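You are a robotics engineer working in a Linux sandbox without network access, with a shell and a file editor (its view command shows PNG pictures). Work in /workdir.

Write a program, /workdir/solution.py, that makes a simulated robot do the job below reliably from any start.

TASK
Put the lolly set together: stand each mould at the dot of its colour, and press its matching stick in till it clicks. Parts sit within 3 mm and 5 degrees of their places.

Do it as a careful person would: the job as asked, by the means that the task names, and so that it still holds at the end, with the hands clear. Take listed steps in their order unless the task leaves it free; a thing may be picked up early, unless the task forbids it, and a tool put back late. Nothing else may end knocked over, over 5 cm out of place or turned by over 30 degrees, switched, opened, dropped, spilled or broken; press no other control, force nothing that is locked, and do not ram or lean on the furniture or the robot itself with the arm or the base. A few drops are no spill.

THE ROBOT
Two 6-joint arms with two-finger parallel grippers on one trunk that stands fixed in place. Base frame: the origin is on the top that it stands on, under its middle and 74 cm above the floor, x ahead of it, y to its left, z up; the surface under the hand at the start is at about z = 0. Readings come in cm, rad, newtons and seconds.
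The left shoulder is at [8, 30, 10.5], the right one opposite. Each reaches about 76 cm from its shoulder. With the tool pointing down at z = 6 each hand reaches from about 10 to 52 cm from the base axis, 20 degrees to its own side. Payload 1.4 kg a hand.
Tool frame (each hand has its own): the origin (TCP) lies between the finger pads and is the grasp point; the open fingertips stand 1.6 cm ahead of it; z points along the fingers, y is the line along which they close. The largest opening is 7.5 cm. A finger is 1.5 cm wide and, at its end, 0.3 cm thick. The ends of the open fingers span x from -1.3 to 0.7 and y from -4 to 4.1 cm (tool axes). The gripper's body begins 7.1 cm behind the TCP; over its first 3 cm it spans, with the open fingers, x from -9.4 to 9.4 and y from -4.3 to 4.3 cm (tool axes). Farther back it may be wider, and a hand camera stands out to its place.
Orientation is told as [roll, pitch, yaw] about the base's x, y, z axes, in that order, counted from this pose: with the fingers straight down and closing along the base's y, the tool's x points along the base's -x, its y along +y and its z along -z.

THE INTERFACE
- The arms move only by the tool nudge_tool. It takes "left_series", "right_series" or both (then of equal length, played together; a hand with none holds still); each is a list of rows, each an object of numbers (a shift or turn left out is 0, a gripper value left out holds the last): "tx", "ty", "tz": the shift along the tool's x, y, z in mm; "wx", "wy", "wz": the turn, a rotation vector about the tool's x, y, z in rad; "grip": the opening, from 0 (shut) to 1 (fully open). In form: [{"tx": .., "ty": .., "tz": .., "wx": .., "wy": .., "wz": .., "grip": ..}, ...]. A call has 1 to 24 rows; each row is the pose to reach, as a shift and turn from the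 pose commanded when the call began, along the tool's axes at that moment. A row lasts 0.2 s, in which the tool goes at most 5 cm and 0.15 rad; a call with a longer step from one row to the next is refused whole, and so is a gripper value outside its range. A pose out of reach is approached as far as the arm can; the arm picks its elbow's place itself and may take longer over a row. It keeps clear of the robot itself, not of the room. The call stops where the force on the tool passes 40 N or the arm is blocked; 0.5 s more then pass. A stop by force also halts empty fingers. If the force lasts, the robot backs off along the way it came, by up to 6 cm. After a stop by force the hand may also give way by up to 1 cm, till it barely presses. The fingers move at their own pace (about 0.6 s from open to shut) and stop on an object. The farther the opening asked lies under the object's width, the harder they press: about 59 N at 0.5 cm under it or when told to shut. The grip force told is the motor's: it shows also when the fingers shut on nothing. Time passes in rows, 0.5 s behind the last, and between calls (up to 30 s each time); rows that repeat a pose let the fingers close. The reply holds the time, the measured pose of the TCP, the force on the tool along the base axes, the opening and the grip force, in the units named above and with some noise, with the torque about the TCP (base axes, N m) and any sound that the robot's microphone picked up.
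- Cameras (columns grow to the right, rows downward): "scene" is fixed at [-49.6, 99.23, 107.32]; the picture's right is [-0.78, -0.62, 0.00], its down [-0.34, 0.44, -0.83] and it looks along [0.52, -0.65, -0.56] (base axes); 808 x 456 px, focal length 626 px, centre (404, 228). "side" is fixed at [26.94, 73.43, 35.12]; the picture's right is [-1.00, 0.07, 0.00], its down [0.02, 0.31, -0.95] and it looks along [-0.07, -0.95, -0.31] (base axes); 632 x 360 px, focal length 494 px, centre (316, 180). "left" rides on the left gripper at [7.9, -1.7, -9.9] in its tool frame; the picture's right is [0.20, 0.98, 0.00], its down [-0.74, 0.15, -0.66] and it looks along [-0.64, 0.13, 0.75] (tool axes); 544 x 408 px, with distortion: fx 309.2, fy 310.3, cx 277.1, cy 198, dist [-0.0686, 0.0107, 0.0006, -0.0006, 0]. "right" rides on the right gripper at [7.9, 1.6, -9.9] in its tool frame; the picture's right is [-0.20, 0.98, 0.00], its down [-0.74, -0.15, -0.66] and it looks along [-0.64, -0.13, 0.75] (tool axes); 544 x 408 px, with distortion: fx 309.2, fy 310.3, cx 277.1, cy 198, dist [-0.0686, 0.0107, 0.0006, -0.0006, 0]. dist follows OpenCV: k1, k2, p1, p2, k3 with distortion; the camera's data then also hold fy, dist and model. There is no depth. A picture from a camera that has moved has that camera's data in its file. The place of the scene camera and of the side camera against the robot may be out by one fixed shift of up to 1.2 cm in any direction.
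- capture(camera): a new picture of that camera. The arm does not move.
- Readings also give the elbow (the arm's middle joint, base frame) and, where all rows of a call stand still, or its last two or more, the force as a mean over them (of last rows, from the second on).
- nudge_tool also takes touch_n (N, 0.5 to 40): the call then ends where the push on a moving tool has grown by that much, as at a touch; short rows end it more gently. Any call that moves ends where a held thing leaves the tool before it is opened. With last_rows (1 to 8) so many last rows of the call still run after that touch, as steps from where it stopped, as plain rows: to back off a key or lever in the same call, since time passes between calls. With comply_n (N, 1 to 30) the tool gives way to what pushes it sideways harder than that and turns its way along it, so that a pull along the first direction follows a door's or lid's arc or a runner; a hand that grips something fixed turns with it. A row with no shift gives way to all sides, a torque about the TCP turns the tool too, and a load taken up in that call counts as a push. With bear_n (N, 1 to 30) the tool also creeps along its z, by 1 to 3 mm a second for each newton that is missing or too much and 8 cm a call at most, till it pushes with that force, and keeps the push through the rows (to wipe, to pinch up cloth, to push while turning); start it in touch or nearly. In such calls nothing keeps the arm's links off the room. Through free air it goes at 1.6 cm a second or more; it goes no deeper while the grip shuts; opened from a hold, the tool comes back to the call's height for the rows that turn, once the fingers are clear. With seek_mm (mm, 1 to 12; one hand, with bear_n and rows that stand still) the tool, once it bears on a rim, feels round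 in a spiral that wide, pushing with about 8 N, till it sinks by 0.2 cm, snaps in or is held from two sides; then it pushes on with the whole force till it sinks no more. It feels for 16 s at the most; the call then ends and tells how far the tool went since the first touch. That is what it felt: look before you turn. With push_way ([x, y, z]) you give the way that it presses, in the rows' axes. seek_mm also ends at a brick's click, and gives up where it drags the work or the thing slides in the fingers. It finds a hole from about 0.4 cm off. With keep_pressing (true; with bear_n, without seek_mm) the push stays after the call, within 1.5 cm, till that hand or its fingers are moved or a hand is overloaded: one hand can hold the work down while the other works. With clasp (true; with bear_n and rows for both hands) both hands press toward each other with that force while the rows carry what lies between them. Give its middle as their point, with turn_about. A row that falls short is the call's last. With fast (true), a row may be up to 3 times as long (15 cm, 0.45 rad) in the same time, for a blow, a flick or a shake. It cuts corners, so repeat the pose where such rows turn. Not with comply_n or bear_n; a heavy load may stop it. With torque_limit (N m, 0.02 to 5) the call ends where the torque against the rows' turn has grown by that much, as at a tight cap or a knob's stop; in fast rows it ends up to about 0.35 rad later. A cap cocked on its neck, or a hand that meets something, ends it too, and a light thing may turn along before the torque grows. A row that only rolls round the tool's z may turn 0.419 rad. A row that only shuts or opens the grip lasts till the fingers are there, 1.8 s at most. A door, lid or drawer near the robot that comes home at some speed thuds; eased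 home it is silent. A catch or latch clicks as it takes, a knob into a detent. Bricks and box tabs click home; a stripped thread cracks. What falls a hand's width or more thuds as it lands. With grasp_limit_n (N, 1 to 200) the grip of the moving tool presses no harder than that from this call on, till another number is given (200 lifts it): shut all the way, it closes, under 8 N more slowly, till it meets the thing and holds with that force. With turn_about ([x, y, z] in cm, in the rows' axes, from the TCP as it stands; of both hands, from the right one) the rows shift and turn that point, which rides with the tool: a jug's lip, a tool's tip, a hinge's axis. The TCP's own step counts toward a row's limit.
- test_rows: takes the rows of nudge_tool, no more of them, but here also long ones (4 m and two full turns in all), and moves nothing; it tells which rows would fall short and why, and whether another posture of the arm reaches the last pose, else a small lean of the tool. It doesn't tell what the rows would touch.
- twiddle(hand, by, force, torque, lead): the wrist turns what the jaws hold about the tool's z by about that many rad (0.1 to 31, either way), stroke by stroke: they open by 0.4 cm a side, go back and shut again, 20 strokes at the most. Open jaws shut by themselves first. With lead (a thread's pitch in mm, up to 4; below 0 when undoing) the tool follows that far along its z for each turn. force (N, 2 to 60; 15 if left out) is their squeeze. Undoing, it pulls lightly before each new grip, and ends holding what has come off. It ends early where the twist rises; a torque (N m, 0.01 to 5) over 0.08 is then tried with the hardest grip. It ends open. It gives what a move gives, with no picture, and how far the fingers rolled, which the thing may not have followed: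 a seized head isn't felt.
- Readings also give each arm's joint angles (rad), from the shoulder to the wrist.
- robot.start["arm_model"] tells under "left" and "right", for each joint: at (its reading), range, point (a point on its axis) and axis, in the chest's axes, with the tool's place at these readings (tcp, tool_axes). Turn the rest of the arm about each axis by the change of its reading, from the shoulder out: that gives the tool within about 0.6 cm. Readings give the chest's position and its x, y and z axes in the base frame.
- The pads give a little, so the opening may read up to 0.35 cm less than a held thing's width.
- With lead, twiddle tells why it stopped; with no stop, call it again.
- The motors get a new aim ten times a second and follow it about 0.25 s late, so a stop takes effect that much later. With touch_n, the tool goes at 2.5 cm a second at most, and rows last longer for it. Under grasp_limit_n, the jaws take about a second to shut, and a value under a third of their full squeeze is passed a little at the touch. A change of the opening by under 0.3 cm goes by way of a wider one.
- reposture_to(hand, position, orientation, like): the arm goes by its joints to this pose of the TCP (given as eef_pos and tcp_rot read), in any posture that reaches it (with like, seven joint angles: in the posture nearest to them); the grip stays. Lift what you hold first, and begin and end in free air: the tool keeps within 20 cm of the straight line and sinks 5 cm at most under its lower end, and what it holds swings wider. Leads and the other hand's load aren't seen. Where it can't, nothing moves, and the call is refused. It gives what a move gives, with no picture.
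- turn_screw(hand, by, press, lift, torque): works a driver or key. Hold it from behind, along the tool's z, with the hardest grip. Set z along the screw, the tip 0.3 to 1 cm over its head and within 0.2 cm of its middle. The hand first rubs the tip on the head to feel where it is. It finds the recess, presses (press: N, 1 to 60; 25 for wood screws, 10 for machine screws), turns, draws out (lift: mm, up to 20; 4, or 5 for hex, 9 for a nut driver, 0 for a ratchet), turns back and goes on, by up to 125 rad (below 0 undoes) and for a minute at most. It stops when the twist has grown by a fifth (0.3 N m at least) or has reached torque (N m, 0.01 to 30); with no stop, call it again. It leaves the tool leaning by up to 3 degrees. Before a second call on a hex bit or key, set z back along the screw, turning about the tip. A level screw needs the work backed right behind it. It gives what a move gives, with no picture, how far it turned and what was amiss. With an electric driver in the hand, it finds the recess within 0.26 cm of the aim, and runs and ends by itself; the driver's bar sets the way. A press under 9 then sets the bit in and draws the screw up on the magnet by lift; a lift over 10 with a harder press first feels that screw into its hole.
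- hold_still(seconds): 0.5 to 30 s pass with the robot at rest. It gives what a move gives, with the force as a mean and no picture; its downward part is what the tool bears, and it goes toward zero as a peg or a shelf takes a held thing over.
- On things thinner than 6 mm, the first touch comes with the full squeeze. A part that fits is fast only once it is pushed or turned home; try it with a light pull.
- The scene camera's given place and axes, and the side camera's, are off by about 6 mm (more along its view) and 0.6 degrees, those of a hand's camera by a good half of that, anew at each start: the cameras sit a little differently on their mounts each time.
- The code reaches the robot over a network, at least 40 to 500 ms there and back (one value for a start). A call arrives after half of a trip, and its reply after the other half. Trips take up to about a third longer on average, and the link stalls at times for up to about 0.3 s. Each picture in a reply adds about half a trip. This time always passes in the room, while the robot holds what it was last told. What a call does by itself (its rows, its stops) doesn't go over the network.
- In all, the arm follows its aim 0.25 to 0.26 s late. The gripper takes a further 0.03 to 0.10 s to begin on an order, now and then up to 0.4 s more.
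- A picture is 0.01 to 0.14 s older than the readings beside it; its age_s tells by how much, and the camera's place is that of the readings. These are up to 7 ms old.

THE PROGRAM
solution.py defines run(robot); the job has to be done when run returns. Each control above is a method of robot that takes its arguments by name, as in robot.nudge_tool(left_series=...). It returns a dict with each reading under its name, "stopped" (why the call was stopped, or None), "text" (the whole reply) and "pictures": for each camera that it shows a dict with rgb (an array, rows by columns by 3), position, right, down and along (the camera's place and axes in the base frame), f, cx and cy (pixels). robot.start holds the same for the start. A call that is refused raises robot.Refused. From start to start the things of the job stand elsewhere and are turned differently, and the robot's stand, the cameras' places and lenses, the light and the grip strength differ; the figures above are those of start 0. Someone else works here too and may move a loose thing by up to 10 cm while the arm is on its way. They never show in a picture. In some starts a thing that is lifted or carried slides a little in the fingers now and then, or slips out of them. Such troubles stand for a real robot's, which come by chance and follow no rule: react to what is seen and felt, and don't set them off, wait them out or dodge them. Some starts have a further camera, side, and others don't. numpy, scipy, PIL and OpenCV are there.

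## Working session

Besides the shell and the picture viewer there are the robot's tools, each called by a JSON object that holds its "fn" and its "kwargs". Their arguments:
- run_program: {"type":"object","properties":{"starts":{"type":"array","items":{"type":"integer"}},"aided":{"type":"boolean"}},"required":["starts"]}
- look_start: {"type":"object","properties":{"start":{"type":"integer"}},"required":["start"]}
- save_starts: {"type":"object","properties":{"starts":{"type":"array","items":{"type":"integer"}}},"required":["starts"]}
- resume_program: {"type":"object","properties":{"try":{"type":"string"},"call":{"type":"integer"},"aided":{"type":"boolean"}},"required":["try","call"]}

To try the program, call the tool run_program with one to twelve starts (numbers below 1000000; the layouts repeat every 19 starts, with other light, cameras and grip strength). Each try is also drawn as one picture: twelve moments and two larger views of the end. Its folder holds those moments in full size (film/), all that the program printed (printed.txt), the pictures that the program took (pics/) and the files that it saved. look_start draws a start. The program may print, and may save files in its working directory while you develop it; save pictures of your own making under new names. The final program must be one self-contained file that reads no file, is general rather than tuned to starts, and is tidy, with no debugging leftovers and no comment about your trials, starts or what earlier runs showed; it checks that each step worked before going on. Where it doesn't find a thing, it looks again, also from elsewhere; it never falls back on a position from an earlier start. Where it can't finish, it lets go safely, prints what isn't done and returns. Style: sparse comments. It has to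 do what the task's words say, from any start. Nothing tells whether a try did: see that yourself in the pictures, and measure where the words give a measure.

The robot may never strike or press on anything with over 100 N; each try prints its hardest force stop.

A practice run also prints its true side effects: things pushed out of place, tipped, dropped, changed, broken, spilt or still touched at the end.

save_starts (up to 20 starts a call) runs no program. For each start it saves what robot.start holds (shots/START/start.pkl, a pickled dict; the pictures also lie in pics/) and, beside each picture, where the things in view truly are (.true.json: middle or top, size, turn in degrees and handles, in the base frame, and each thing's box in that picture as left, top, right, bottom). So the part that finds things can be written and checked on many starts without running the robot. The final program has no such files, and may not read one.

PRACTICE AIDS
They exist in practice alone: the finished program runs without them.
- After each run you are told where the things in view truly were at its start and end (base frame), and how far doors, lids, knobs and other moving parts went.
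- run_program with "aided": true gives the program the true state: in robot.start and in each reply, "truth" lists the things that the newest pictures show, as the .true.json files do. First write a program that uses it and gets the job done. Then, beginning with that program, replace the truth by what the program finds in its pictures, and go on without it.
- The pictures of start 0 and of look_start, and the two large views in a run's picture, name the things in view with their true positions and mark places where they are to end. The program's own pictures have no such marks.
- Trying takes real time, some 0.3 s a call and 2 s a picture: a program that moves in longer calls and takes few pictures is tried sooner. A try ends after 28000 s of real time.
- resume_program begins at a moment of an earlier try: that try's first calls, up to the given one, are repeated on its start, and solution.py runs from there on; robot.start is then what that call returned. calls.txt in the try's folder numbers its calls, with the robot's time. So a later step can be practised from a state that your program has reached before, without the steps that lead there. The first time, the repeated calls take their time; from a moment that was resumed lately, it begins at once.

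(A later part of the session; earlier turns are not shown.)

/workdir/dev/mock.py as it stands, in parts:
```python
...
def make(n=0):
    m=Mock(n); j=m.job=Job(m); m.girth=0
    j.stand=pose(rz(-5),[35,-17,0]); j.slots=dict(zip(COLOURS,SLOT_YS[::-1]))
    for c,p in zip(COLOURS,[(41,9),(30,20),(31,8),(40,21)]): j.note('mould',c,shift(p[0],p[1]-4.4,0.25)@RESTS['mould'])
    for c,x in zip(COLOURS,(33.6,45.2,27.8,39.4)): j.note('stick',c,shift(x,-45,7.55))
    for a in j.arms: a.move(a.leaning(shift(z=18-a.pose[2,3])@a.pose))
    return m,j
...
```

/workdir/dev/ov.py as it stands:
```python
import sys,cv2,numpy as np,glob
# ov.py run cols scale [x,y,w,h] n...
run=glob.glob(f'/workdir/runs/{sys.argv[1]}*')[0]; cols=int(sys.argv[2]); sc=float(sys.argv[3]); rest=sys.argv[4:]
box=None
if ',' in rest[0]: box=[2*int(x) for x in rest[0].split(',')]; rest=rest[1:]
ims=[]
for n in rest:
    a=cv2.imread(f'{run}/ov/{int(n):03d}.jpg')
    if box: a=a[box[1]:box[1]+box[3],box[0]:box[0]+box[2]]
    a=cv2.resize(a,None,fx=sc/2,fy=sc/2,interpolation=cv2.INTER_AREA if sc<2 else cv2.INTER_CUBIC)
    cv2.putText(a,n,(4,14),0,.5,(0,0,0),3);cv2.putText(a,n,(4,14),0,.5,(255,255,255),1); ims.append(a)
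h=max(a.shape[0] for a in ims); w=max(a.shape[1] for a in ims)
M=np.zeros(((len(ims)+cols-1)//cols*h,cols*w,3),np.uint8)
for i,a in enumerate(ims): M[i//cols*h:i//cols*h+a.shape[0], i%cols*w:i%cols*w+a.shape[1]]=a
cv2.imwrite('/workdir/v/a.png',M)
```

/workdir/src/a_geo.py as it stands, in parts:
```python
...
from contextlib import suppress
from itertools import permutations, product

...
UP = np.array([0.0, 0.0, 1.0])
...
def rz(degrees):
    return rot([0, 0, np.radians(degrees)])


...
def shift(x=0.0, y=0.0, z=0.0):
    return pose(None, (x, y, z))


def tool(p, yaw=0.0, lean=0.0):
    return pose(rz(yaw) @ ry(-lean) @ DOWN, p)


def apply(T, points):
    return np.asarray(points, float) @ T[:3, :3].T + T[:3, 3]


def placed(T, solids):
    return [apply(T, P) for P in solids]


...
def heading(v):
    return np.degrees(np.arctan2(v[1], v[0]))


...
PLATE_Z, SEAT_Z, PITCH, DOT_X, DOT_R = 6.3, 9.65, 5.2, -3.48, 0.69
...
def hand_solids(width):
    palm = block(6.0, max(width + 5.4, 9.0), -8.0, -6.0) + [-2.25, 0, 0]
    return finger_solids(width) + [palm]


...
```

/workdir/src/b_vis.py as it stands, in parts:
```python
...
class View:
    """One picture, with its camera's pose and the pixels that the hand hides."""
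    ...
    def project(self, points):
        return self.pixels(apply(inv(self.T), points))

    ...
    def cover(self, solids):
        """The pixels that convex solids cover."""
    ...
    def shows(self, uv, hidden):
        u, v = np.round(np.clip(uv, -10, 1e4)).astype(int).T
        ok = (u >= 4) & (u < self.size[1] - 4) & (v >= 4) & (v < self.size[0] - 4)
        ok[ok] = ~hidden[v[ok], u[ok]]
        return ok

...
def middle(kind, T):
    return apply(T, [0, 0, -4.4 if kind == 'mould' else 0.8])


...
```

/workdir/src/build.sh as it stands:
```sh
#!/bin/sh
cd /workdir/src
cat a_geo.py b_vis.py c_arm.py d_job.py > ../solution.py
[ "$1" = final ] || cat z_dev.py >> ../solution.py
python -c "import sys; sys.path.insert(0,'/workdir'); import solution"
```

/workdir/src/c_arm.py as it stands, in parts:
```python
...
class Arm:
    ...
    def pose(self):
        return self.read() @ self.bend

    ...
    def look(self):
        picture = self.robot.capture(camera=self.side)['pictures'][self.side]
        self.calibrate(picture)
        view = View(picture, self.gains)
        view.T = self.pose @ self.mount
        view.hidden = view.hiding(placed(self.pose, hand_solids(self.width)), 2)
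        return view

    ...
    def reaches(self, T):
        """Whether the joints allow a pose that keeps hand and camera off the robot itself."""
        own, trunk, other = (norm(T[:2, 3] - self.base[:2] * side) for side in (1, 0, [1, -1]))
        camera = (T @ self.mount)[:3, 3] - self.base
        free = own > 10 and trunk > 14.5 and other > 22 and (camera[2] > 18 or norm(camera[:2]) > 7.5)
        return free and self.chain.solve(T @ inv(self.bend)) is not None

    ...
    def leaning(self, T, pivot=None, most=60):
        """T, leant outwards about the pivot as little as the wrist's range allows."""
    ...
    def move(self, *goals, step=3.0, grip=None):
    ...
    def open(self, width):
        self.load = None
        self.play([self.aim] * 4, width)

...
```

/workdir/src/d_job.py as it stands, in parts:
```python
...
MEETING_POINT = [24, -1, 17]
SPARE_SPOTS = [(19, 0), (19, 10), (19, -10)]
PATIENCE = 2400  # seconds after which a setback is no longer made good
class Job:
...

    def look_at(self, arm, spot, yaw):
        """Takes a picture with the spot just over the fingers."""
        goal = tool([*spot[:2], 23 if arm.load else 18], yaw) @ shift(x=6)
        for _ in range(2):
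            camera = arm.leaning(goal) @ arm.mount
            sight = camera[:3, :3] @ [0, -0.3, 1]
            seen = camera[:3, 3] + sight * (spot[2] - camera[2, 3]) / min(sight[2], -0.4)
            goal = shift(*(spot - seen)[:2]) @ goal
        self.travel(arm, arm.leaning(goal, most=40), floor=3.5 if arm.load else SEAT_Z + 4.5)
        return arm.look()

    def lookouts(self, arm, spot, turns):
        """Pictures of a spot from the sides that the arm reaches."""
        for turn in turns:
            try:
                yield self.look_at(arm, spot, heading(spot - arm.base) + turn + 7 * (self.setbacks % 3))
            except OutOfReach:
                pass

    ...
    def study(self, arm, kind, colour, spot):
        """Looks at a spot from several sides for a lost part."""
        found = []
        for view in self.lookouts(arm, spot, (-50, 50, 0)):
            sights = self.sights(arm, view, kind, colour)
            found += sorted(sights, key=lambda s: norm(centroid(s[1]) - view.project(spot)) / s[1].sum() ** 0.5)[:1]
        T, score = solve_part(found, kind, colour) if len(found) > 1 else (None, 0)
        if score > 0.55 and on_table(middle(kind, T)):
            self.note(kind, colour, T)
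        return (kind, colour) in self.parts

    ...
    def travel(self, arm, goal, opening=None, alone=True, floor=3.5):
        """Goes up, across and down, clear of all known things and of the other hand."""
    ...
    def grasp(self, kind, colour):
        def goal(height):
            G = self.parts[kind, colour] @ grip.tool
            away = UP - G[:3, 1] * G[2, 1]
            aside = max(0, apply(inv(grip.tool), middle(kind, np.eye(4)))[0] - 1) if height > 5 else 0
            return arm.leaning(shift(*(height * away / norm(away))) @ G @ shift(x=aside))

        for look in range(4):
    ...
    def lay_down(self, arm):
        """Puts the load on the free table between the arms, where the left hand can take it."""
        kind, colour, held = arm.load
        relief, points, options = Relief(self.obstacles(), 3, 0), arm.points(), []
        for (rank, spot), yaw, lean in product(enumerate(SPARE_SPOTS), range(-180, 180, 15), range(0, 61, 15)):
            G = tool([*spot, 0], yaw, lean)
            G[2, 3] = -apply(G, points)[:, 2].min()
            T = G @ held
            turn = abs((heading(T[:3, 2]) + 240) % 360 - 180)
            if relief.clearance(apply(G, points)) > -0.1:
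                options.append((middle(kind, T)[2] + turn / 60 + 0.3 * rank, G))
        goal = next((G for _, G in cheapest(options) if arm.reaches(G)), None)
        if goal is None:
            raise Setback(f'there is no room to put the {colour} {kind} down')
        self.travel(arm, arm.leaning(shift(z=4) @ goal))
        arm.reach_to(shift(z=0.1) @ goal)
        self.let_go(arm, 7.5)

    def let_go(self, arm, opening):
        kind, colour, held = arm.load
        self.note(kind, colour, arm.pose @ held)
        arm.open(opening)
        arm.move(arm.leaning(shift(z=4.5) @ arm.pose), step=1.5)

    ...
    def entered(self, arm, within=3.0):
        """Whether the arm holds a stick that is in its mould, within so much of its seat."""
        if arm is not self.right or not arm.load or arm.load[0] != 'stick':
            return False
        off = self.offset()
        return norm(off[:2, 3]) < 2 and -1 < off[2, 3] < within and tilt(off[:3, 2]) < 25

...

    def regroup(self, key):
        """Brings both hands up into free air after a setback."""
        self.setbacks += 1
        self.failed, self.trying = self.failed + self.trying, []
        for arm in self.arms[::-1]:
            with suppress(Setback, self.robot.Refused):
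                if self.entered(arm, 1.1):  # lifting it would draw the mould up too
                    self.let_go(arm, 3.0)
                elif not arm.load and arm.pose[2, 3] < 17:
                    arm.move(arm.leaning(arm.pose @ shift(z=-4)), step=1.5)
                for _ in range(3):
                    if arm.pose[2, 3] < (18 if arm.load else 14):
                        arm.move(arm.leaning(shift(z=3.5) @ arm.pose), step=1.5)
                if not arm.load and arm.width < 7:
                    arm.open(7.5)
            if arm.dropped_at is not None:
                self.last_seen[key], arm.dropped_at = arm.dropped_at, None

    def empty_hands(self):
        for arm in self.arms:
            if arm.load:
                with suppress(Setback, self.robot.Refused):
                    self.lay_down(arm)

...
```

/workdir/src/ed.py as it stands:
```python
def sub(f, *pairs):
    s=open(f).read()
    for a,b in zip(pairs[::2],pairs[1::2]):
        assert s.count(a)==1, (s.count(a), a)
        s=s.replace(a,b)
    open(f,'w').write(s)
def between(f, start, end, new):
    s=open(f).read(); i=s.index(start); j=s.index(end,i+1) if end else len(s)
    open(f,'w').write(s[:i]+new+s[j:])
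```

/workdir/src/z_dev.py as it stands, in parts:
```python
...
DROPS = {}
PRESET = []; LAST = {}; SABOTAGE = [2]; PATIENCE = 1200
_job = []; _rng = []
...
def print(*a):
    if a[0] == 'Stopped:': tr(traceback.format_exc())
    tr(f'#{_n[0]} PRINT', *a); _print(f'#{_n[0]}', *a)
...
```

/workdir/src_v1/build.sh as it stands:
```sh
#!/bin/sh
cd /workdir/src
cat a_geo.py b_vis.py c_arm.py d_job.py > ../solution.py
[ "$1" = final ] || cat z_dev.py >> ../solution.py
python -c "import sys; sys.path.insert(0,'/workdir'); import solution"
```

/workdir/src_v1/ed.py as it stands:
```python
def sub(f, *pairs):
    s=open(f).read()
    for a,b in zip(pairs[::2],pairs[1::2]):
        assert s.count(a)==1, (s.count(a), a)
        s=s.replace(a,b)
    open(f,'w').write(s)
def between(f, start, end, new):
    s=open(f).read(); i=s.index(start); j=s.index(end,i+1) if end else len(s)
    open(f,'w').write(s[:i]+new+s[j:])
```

```bash
cd /workdir/src && python - <<'E'
from ed import *
sub('d_job.py',
"SPARE_SPOTS = [(19, 0), (19, 10), (19, -10)]", "SPARE_SPOTS = [(20, 0), (20, 10), (20, -10)]",
"""            G = tool([*spot, 0], yaw, lean)
            G[2, 3] = -apply(G, points)[:, 2].min()
            T = G @ held
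""","""            G = tool(0 * UP, yaw, lean)
            G[:3, 3] = *(spot - middle(kind, G @ held)[:2]), -apply(G, points)[:, 2].min()
            T = G @ held
""",
"""            return arm.leaning(shift(*(height * away / norm(away))) @ G @ shift(x=aside))
""","""            over = shift(*(height * away / norm(away))) @ G
            return arm.leaning(over @ shift(x=aside) if arm.reaches(over @ shift(x=aside)) else over)
""")
between('d_job.py', "    def regroup(self, key):", "    def empty_hands", '''    def withdraw(self, arm):
        if self.entered(arm, 1.1):  # lifting it would draw the mould up too
            self.let_go(arm, 3.0)
        elif not arm.load and arm.pose[2, 3] < 17:
            arm.move(arm.leaning(arm.pose @ shift(z=-4)), step=1.5)
        for _ in range(3):
            if arm.pose[2, 3] < (18 if arm.load else 14):
                arm.move(arm.leaning(shift(z=3.5) @ arm.pose), step=1.5)
        if not arm.load and arm.width < 7:
            arm.open(7.5)

    def regroup(self, key):
        """Brings both hands up into free air after a setback."""
        self.setbacks += 1
        self.failed, self.trying = self.failed + self.trying, []
        for arm in self.arms[::-1]:
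            for _ in range(2):
                with suppress(Setback, self.robot.Refused):
                    self.withdraw(arm)
                    break
            if arm.dropped_at is not None:
                self.last_seen[key], arm.dropped_at = arm.dropped_at, None

''')
E
cat ../dev/body.py; grep -h "body" ../runs/026_*/trace.txt | cut -c1-260 | head -20
```

```text
import sys,pickle,glob,re; sys.path.insert(0,'/workdir')
import numpy as np
good=[];bad=[]
for d in sorted(glob.glob('runs/0[12]*')):
    try: mv=pickle.load(open(d+'/moves.pkl','rb'))[0]; tx=open(d+'/trace.txt').read()
    except Exception: continue
    body={int(m) for m in re.findall(r'#(\d+) TEXT.*robot\'s body',tx)}
    for m in mv:
        if len(m)<8: continue
        side,A,R,n=m[0],m[1],m[2],m[7]; b=np.array([8,30 if side=='left' else -30])
        f=lambda T:[(round(np.linalg.norm((T@[*p,1])[:2]-b),1),round((T@[*p,1])[2],1)) for p in ((0,0,0),(8,0,-10),(0,0,-14))]
        (bad if n in body else good).append((d[5:],n,f(A),f(R),np.round(A[:3,3])))
for b in bad: print('BAD',b[0],b[1],np.array(b[2]).tolist(),np.array(b[3]).tolist(),b[4])
for k in (1,2):
    for g in sorted(good,key=lambda g:g[3][k][0])[:8]: print('good',k,g[0],g[1],np.array(g[3]).tolist())
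low=[g for g in good if g[3][1][1]<16]
for g in sorted(low,key=lambda g:g[3][1][0])[:12]: print('low',g[0],g[1],np.array(g[3]).tolist())
  #284 TEXT None ["right hand out of reach, approached as far as the arm can: row 19 (row 19: the arm would meet the robot's body; short by 0.9 cm and 0.14 rad)"]
  #287 TEXT None ["right hand out of reach, approached as far as the arm can: row 1 (row 1: the arm would meet the robot's body; short by 0.4 cm and 0.017 rad)"]
  #406 TEXT None ["right hand out of reach, approached as far as the arm can: row 13 (row 13: the arm would meet the robot's body; short by 0.2 cm and 0.087 rad)"]
  #273 TEXT None ["right hand out of reach, approached as far as the arm can: row 1 (row 1: the arm would meet the robot's body; short by 0.4 cm and 0.0 rad)"]
  #274 TEXT None ["right hand out of reach, approached as far as the arm can: row 1 (row 1: the arm would meet the robot's body; short by 0.9 cm and 0.017 rad)"]
  #276 TEXT None ["right hand out of reach, approached as far as the arm can: row 1 (row 1: the arm would meet the robot's body; short by 1.3 cm and 0.017 rad)"]
  #277 TEXT None ["right hand out of reach, approached as far as the arm can: row 1 (row 1: the arm would meet the robot's body; short by 0.9 cm and 0.017 rad)"]
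  #293 TEXT None ["right hand out of reach, approached as far as the arm can: row 3 (row 3: the arm would meet the robot's body; short by 0.6 cm and 0.0 rad)"]
  #294 TEXT None ["right hand out of reach, approached as far as the arm can: row 1 (row 1: the arm would meet the robot's body; short by 0.7 cm and 0.017 rad)"]
  #296 TEXT None ["right hand out of reach, approached as far as the arm can: row 1 (row 1: the arm would meet the robot's body; short by 1.3 cm and 0.017 rad)"]
  #450 TEXT None ["right hand out of reach, approached as far as the arm can: row 3 (row 3: the arm would meet the robot's body; short by 0.5 cm and 0.0 rad)"]
  #451 TEXT None ["right hand out of reach, approached as far as the arm can: row 1 (row 1: the arm would meet the robot's body; short by 0.8 cm and 0.0 rad)"]
  #280 TEXT None ["right hand out of reach, approached as far as the arm can: row 2 (row 2: the arm would meet the robot's body; short by 0.8 cm and 0.0 rad)"]
  #281 TEXT None ["right hand out of reach, approached as far as the arm can: row 1 (row 1: the arm would meet the robot's body; short by 0.9 cm and 0.0 rad)"]
  #283 TEXT None ["right hand out of reach, approached as far as the arm can: row 1 (row 1: the arm would meet the robot's body; short by 1.5 cm and 0.0 rad)"]
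  #286 TEXT None ["right hand out of reach, approached as far as the arm can: row 1 (row 1: the arm would meet the robot's body; short by 0.7 cm and 0.0 rad)"]
  #289 TEXT None ["right hand out of reach, approached as far as the arm can: row 1 (row 1: the arm would meet the robot's body; short by 1.1 cm and 0.0 rad)"]
  #292 TEXT None ["right hand out of reach, approached as far as the arm can: row 1 (row 1: the arm would meet the robot's body; short by 0.9 cm and 0.0 rad)"]
  #295 TEXT None ["right hand out of reach, approached as far as the arm can: row 1 (row 1: the arm would meet the robot's body; short by 0.9 cm and 0.0 rad)"]
  #298 TEXT None ["right hand out of reach, approached as far as the arm can: row 1 (row 1: the arm would meet the robot's body; short by 1.0 cm and 0.0 rad)"]
```

```bash
cd /workdir; awk -v a=295 -v b=330 '{n=$1; sub("#","",n); n+=0} n>=a && n<=b' runs/026_start66/trace.txt | cut -c1-220; cat runs/026_start66/printed.txt | tail -30
```

```text
  #295 find red stick 0.79 mid [ 26.29 -25.11   1.62] zaxis [-0.41 -0.86 -0.29] xhead -29.9 ([26.8, -23.5, 2.2], 24.0)
  #296 r n=5 at [ 23.83 -22.8    2.09] off [0.19 0.25 0.54] [ 0.64 -0.42  0.02] F [ 0.3 -0.5  0.8] w 0.94 
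  #297 r n=5 at [ 22.54 -21.98   3.02] off [ 0.   -0.12  0.13] [0.17 0.23 0.06] F [ 0.1 -1.2 -0.6] w 0.94 
  #298 r n=3 at [ 22.52 -21.96   3.99] off [-0.01 -0.22  0.03] [0.14 0.61 0.19] F [ 1.8  0.2 -1.1] w 0.94 
  #299 r n=4 at [ 22.42 -21.8    5.98] off [-0.13 -0.16 -0.08] [-0.17  0.26 -0.18] F [ 0.8 -1.  -1.1] w 0.94 
#300 PRINT Trying again: a part has slipped out of the right hand
#300 t=424.3 == regroup []
  #301 TEXT stopped in row 2 (right hand): the held thing left the tool; the commanded pose is now the measured one ['stopped in row 2 (right hand): the held thing left the tool; the commanded pose is now the measured on
#301 t=425.3 == search ['stick', 'red']
  #303 r n=31 at [ 17.42 -21.31  17.51] off [ 0.03 -0.18 -0.49] [-0.34  0.09  0.43] F [-0.6 -0.1 -1.2] w 0.0 
  #304 stand [0.8] [ 37.01 -20.54  -0.51] -36.1 bend [ 0.54 -0.06  0.05] ([37.4, -20.2, 3.2], -35.0)
  #304 find red mould 0.62 mid [ 42.25 -14.24   4.43] zaxis [0.06 0.01 1.  ] xhead -36.0 ([41.9, -13.7, 5.3], -125.0)
#304 t=432.9 == study ['right', 'stick', 'red']
  #305 r n=21 at [ 17.89 -26.84  18.  ] off [0.01 0.19 0.  ] [ 0.42 -0.24 -0.09] F [ 0.   0.7 -0.5] w 0.0 
  #306 stand [0.88, 0.34] [ 37.65 -20.89   0.04] -36.2 bend [ 2.43  0.25 -0.21] ([37.4, -20.2, 3.2], -35.0)
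  #306 find red mould 0.31 mid [ 42.7  -14.33   5.06] zaxis [0.03 0.05 1.  ] xhead -35.4 ([41.9, -13.7, 5.3], -125.0)
#306 t=438.5 == study ['right', 'stick', 'red']
  #307 r n=9 at [ 13.3  -20.02  17.64] off [-0.21 -0.38 -0.36] [-0.56  0.02  0.2 ] F [ 0.  -1.1 -1.2] w 0.0 
  #308 stand [0.27, 0.75] [ 37.23 -20.95  -0.15] -35.5 bend [ 1.55 -0.62 -0.02] ([37.4, -20.2, 3.2], -35.0)
  #308 find red mould 0.42 mid [ 42.16 -14.62   5.01] zaxis [0.04 0.03 1.  ] xhead -35.1 ([41.9, -13.7, 5.3], -125.0)
  #309 r n=15 at [ 27.03 -28.06  17.84] off [-0.16  0.03 -0.16] [-0.    0.15  0.3 ] F [-1.4  0.5 -1.1] w 0.0 
  #310 stand [0.9, 0.9] [ 37.68 -20.51   0.05] -36.7 bend [ 1.05 -1.13  0.  ] ([37.4, -20.2, 3.2], -35.0)
  #310 find red mould 0.42 mid [ 42.65 -14.08   5.03] zaxis [0.03 0.03 1.  ] xhead -36.1 ([41.9, -13.7, 5.3], -125.0)
  #311 r n=9 at [ 27.12 -16.6   17.73] off [-0.37 -0.15 -0.27] [0.03 0.46 0.17] F [-1.4 -0.8 -1.7] w 0.0 
  #312 stand [0.82, 0.83] [ 37.16 -20.54   0.02] -36.1 bend [ 1.43 -0.66 -0.02] ([37.4, -20.2, 3.2], -35.0)
  #312 find red mould 0.46 mid [ 41.75 -14.21   5.24] zaxis [0.02 0.01 1.  ] xhead -35.5 ([41.9, -13.7, 5.3], -125.0)
#312 t=448.9 == park ['right']
  #313 r n=11 at [ 22.2  -33.94  17.88] off [ 0.2   0.06 -0.12] [ 0.03 -0.17  0.03] F [1.3 0.8 1.3] w 0.0 
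  #314 l n=20 at [14.82  4.4  18.19] off [-0.1   0.43  0.19] [-0.21 -0.12 -0.29] F [-0.8  1.2 -1.3] w 7.48 
  #315 stand NOT SEEN [0.0]
  #315 find red mould 0.00 mid [ 41.76 -14.24   5.27] zaxis [-0. -0.  1.] xhead -36.1 ([41.9, -13.7, 5.3], -125.0)
  #316 r n=9 at [ 37.88 -28.35  17.9 ] off [-0.32 -0.33 -0.1 ] [-0.36  0.04  0.35] F [-2.6 -0.7 -1.5] w 0.0 
  #317 stand [0.92, 0.92] [ 37.66 -19.84  -0.09] -36.5 bend [ 0.47 -0.46  0.09] ([37.4, -20.2, 3.2], -35.0)
  #317 find red mould 0.51 mid [ 42.19 -13.55   5.09] zaxis [0.04 0.02 1.  ] xhead -35.6 ([41.9, -13.7, 5.3], -125.0)
  #318 r n=9 at [ 28.12 -39.7   17.74] off [ 0.36  0.03 -0.26] [ 0.1  -0.01  0.39] F [1.2 0.6 0.4] w 0.0 
  #319 stand [0.93] [ 37.9  -20.7   -0.21] -35.9 bend [ 2.42 -0.78 -0.04] ([37.4, -20.2, 3.2], -35.0)
  #319 find red mould: none
  #320 r n=16 at [ 37.67 -16.53  17.98] off [-0.24 -0.28 -0.02] [-0.15 -0.13 -0.23] F [-1.4  0.2 -1.6] w 0.0 
  #321 stand [0.96, 0.96] [ 37.25 -20.03  -0.2 ] -36.5 bend [ 0.92 -0.66  0.19] ([37.4, -20.2, 3.2], -35.0)
  #321 find red mould 0.59 mid [ 41.92 -13.73   4.89] zaxis [0.03 0.02 1.  ] xhead -36.3 ([41.9, -13.7, 5.3], -125.0)
#321 t=467.2 == park ['right']
  #322 r n=16 at [ 22.27 -33.85  17.85] off [ 0.27  0.15 -0.15] [ 0.28 -0.15  0.13] F [-0.2  0.4  0.3] w 0.0 
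  #323 l n=8 at [26.84  3.73 18.27] off [-0.29  0.25  0.27] [-0.28 -0.4  -0.59] F [-1.4  1.6 -1.2] w 7.48 
  #324 stand [0.65] [ 37.41 -19.66   0.23] -35.9 bend [-1.62  0.81  0.2 ] ([37.4, -20.2, 3.2], -35.0)
  #324 find red mould 0.80 mid [ 42.13 -13.71   5.25] zaxis [ 0.01 -0.02  1.  ] xhead -34.7 ([41.9, -13.7, 5.3], -125.0)
  #325 r n=9 at [ 37.95 -39.81  17.95] off [-0.29  0.07 -0.05] [-0.38  0.07  0.84] F [-2.2  0.4 -1.3] w 0.0 
  #326 stand NOT SEEN [0.0]
  #326 find red mould: none
  #327 l n=7 at [37.04  3.53 18.39] off [-0.41  0.18  0.39] [ 0.   -0.57 -0.35] F [-1.1  0.5 -0.4] w 7.48 
  #328 stand [0.93] [ 37.91 -20.41  -0.13] -34.2 bend [-1.91  0.71  0.28] ([37.4, -20.2, 3.2], -35.0)
  #328 find red mould 0.72 mid [ 42.5  -14.1    4.97] zaxis [-0.   -0.02  1.  ] xhead -33.6 ([41.9, -13.7, 5.3], -125.0)
  #329 r n=15 at [ 16.25 -51.79  17.88] off [ 0.   -0.27 -0.12] [-0.31  0.15  0.33] F [ 0.9 -0.4  0.6] w 0.0 
  #330 stand NOT SEEN [0.0]
  #330 find red mould: none
#273 Trying again: SABOTAGE red y -5.7 gap 1.9
#284 Trying again: the right hand did not arrive
#287 Trying again: the right hand did not arrive
#300 Trying again: a part has slipped out of the right hand
#424 Trying again: the red stick is not found
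#559 Trying again: the red stick is not found
#559 Trying again: there is no way to grip the yellow stick
#567 Trying again: there is no way to grip the yellow stick
#575 Trying again: there is no way to grip the yellow stick
#583 Trying again: there is no way to grip the yellow stick
#591 Trying again: there is no way to grip the yellow stick
#599 Trying again: there is no way to grip the yellow stick
#607 Trying again: there is no way to grip the yellow stick
#615 Trying again: there is no way to grip the yellow stick
#615 Trying again: there is no way to grip the green stick
#623 Trying again: there is no way to grip the green stick
#631 Trying again: there is no way to grip the green stick
#639 Trying again: there is no way to grip the green stick
#647 Trying again: there is no way to grip the green stick
#655 Trying again: there is no way to grip the green stick
#655 Trying again: there is no way to grip the blue stick
#794 Trying again: the red stick is not found
#802 Trying again: there is no way to grip the yellow stick
#810 Trying again: there is no way to grip the green stick
#818 Trying again: there is no way to grip the blue stick
#820 Not in place: red stick, yellow stick, green stick, blue stick
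#820 calls 820 cpu 271
```

```bash
cd /workdir; python dev/ov.py 026_start66 3 0.5 304 306 308 310 312 315
```

```text
(no output)
```

View /workdir/v/a.png

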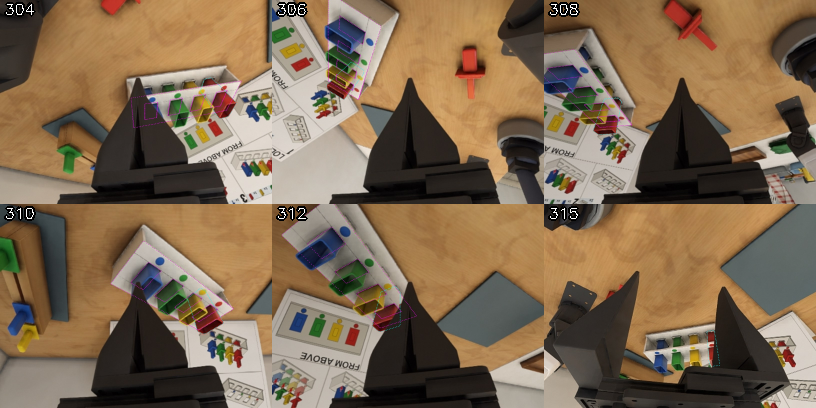

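```bash
cd /workdir; cat dev/mock.py | head -60
```

```text
import sys,pickle,time; sys.path.insert(0,'/workdir')
import solution as S, numpy as np
from solution import *
S.DROPS.clear(); S._f=sys.stdout; S.tr=lambda *a:None
class Mock:
    Refused=ValueError
    def __init__(s,n=0):
        s.start=pickle.load(open(f'/workdir/shots/{n}/start.pkl','rb')); s.job=None; s.rows=0
    def nudge_tool(s,**k):
        (name,rows),=k.items(); arm=getattr(s.job,name.split('_')[0]); last=np.eye(4); short=False
        for r in rows:
            D=pose(rot([r['wx'],r['wy'],r['wz']]),np.array([r['tx'],r['ty'],r['tz']])/10)
            d,a=apart(last,D); assert d<=5 and a<=8.6,(d,a); last=D; s.rows+=1
            q=arm.chain.solve(arm.aim@D,-0.0); short|=q is None
        T=arm.aim@D; out={'stopped':None,'text':'out of reach' if short else ''}
        if short: print('SHORT')
        out[arm.side+'_eef_pos']=T[:3,3]; out[arm.side+'_tcp_rot']=Rotation.from_matrix(T[:3,:3]@DOWN).as_euler('xyz')
        if q is not None: out[arm.side+'_joint angles']=np.insert(q,2,0)
        if 'grip' in r: out[arm.side+'_gripper_width']=max(7.5*r['grip'],s.girth)
        return out
def make(n=0):
    m=Mock(n); j=m.job=Job(m); m.girth=0
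    j.stand=pose(rz(-5),[35,-17,0]); j.slots=dict(zip(COLOURS,SLOT_YS[::-1]))
    for c,p in zip(COLOURS,[(41,9),(30,20),(31,8),(40,21)]): j.note('mould',c,shift(p[0],p[1]-4.4,0.25)@RESTS['mould'])
    for c,x in zip(COLOURS,(33.6,45.2,27.8,39.4)): j.note('stick',c,shift(x,-45,7.55))
    for a in j.arms: a.move(a.leaning(shift(z=18-a.pose[2,3])@a.pose))
    return m,j
def carry(m,j,kind,c):
    log=[]
    for _ in range(4):
        g=j.plan_grip(kind,c,j.parts[kind,c]); T=j.parts.pop((kind,c)); G=T@g.tool; a=g.arm
        log.append(f'{a.side} z{g.tool[2,3]:.1f} lean{tilt(-G[:3,2]):.0f} open{g.opening:.1f} g{g.girth:.1f}')
        m.girth=0; j.travel(a,a.leaning(shift(z=7)@G),g.opening); a.move(G); m.girth=g.girth-.2; a.take(kind,c,T,g.girth); a.move(a.leaning(shift(z=6.5)@G))
        if a is j.right and from_top(g.tool): return log
        if a is j.left and leaves_top_free(kind,g.tool):
            M=j.meeting(); j.travel(a,M@inv(a.load[2])); j.travel(j.right,j.right.leaning(M@TOP_GRIP[kind]@shift(2.5,0,-9)),4.8,alone=False); j.right.move(M@TOP_GRIP[kind])
            return log+[f'meet tip{tilt(M[:3,2]):.0f} z{M[2,3]:.0f}']
        j.lay_down(a); T=j.parts[kind,c]; log.append(f'laid {middle(kind,T)} head{heading(T[:3,2]):.0f} tilt{tilt(T[:3,2]):.0f}')
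        R=rz(heading(T[:3,2])+90)@rx(90 if kind=='mould' else 103)@rz(0 if abs(T[2,0])<.7 else 90); p=middle(kind,T)
        j.parts[kind,c]=rest(kind,R,p)
    return log+['FAIL']
def rest(kind,R,p,floor=0):
    T=pose(R); T=shift(*(np.append(p[:2],0)-middle(kind,T)))@T
    return shift(z=floor-apply(T,np.vstack(SHAPES[kind]))[:,2].min())@T
if __name__=='__main__':
    for kind in SHAPES:
        for c in COLOURS:
            m,j=make(); t=time.time(); print(kind,c,carry(m,j,kind,c),round(time.time()-t,1),m.rows)
    rng=np.random.default_rng(int(sys.argv[1]))
    for i in range(int(sys.argv[2])):
        m,j=make(); kind=['mould','stick'][i%2]
        if kind=='stick':
            for c in COLOURS: del j.parts['mould',c]; j.fitted.add(('mould',c))
        while 1:
            p=np.array([rng.uniform(15,48),rng.uniform(-55,28)]); yaw=rng.uniform(-180,180); roll=90*(rng.random()<.25)
            T=rest(kind,rz(yaw)@rx(90 if kind=='mould' else 103+6*roll/90)@rz(roll),p)
            if Relief(j.obstacles((kind,'red')),0.2,0).clearance(filled(placed(T,SHAPES[kind])))>-.05: break
        j.parts[kind,'red']=T
        try: r=carry(m,j,kind,'red')
        except Setback as e: r=e
```

```bash
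cd /workdir/src && python - <<'E'
from ed import *
between('d_job.py', "    def look_at(self, arm, spot, yaw):", "    def lookouts", '''    def viewpoint(self, arm, spot, yaw):
        """The tool's pose that shows a spot just over the fingers or, close to the robot, farther off."""
        goal = tool([*spot[:2], 23 if arm.load else 18], yaw) @ shift(x=6)
        for _ in range(2):
            camera = goal @ arm.mount
            with suppress(OutOfReach):
                camera = arm.leaning(goal) @ arm.mount
            sight = camera[:3, :3] @ [0, -0.3, 1]
            seen = camera[:3, 3] + sight * (spot[2] - camera[2, 3]) / min(sight[2], -0.4)
            goal = shift(*(spot - seen)[:2]) @ goal
        outwards = rz(heading(goal[:3, 3] - arm.base / 2))[:, 0]
        for out in (0, 3):
            with suppress(OutOfReach):
                return arm.leaning(shift(*(out * outwards)) @ goal, most=40)
        return arm.leaning(shift(*(6 * outwards)) @ goal, most=40)

    def look_at(self, arm, spot, yaw):
        self.travel(arm, self.viewpoint(arm, spot, yaw), floor=3.5 if arm.load else SEAT_Z + 4.5)
        return arm.look()

''')
sub('d_job.py', """        for view in self.lookouts(arm, spot, (-50, 50, 0)):
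""", """        for view in islice(self.lookouts(arm, spot, (-50, 50, 0, -25, 25, -75, 75)), 3):
""")
sub('a_geo.py', "import permutations, product", "import islice, permutations, product")
E
./build.sh; cd ..; cat > dev/cover.py <<'E'
import sys; sys.path.insert(0,'/workdir/dev')
from mock import *
m,j=make()
for y in range(42,-66,-6):
    row=''
    for x in range(4,56,4):
        spot=np.array([x,y,2.]); arm=min(j.arms,key=lambda a:norm(spot-a.base)); n=0
        v=View(m.start['pictures'][arm.side],np.ones(3))
        for turn in (-50, 50, 0, -25, 25, -75, 75):
            try: G=j.viewpoint(arm,spot,heading(spot-arm.base)+turn)
            except OutOfReach: continue
            v.T=G@arm.mount; hid=v.cover(placed(G,hand_solids(7.5))); uv=v.project([spot])
            n+=bool(v.shows(uv,hid)[0] and 30<uv[0,0]<510 and 25<uv[0,1])
        row+=f' {n}'
    print(f'{y:4d}',row)
E
python dev/cover.py
```

```text
#0   42  0 3 4 7 7 7 7 7 7 7 7 7 7
#0   36  0 2 4 5 7 7 7 7 7 7 7 7 7
#0   30  0 0 0 5 2 7 7 7 7 7 7 7 7
#0   24  0 0 0 4 6 7 7 7 7 7 7 7 7
#0   18  0 0 3 6 7 7 7 7 7 7 7 7 7
#0   12  2 4 6 7 7 7 7 7 7 7 7 7 7
#0    6  0 2 4 6 7 7 7 7 7 7 7 7 7
#0    0  0 0 3 7 7 7 7 7 7 7 7 7 7
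#0   -6  0 2 4 7 7 7 7 7 7 7 7 7 7
#0  -12  4 4 6 7 7 7 7 7 7 7 7 7 7
#0  -18  0 0 3 6 7 7 7 7 7 7 7 7 7
#0  -24  0 0 0 4 6 7 7 7 7 7 7 7 7
#0  -30  0 0 0 4 2 7 7 7 7 7 7 7 7
#0  -36  1 2 4 5 7 7 7 7 7 7 7 7 7
#0  -42  4 3 4 7 7 7 7 7 7 7 7 7 7
#0  -48  7 7 7 7 7 7 7 7 7 7 7 7 7
#0  -54  7 7 7 7 7 7 7 7 7 7 7 7 7
#0  -60  7 7 7 7 7 7 7 7 7 7 7 7 7
```

```bash
cd /workdir/src && sed -i 's/^PRESET = \[\]; LAST = {}; SABOTAGE = \[2\]; PATIENCE = 1200/PRESET = []; LAST = {}; SABOTAGE = [0]/' z_dev.py && ./build.sh && grep -n "^PRESET\|^DROPS" ../solution.py; cd ..; python dev/mock.py 1 0 | cut -c1-150
```

```text
1517:DROPS = {}
1518:PRESET = []; LAST = {}; SABOTAGE = [0]
#0 mould red ['left z-6.6 lean15 open7.4 g4.8', 'meet tip55 z17'] 0.6 84
#0 mould yellow ['left z-6.6 lean15 open7.4 g4.8', 'meet tip55 z17'] 0.6 84
#0 mould green ['left z-6.6 lean15 open7.4 g4.8', 'meet tip55 z17'] 0.6 87
#0 mould blue ['left z-6.6 lean15 open7.4 g4.8', 'meet tip55 z17'] 0.6 86
#0 stick red ['right z2.9 lean15 open3.8 g1.2'] 0.1 28
#0 stick yellow ['right z2.9 lean15 open3.8 g1.2'] 0.1 35
#0 stick green ['right z2.9 lean15 open3.8 g1.2'] 0.1 26
#0 stick blue ['right z2.9 lean15 open3.8 g1.2'] 0.1 32
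```

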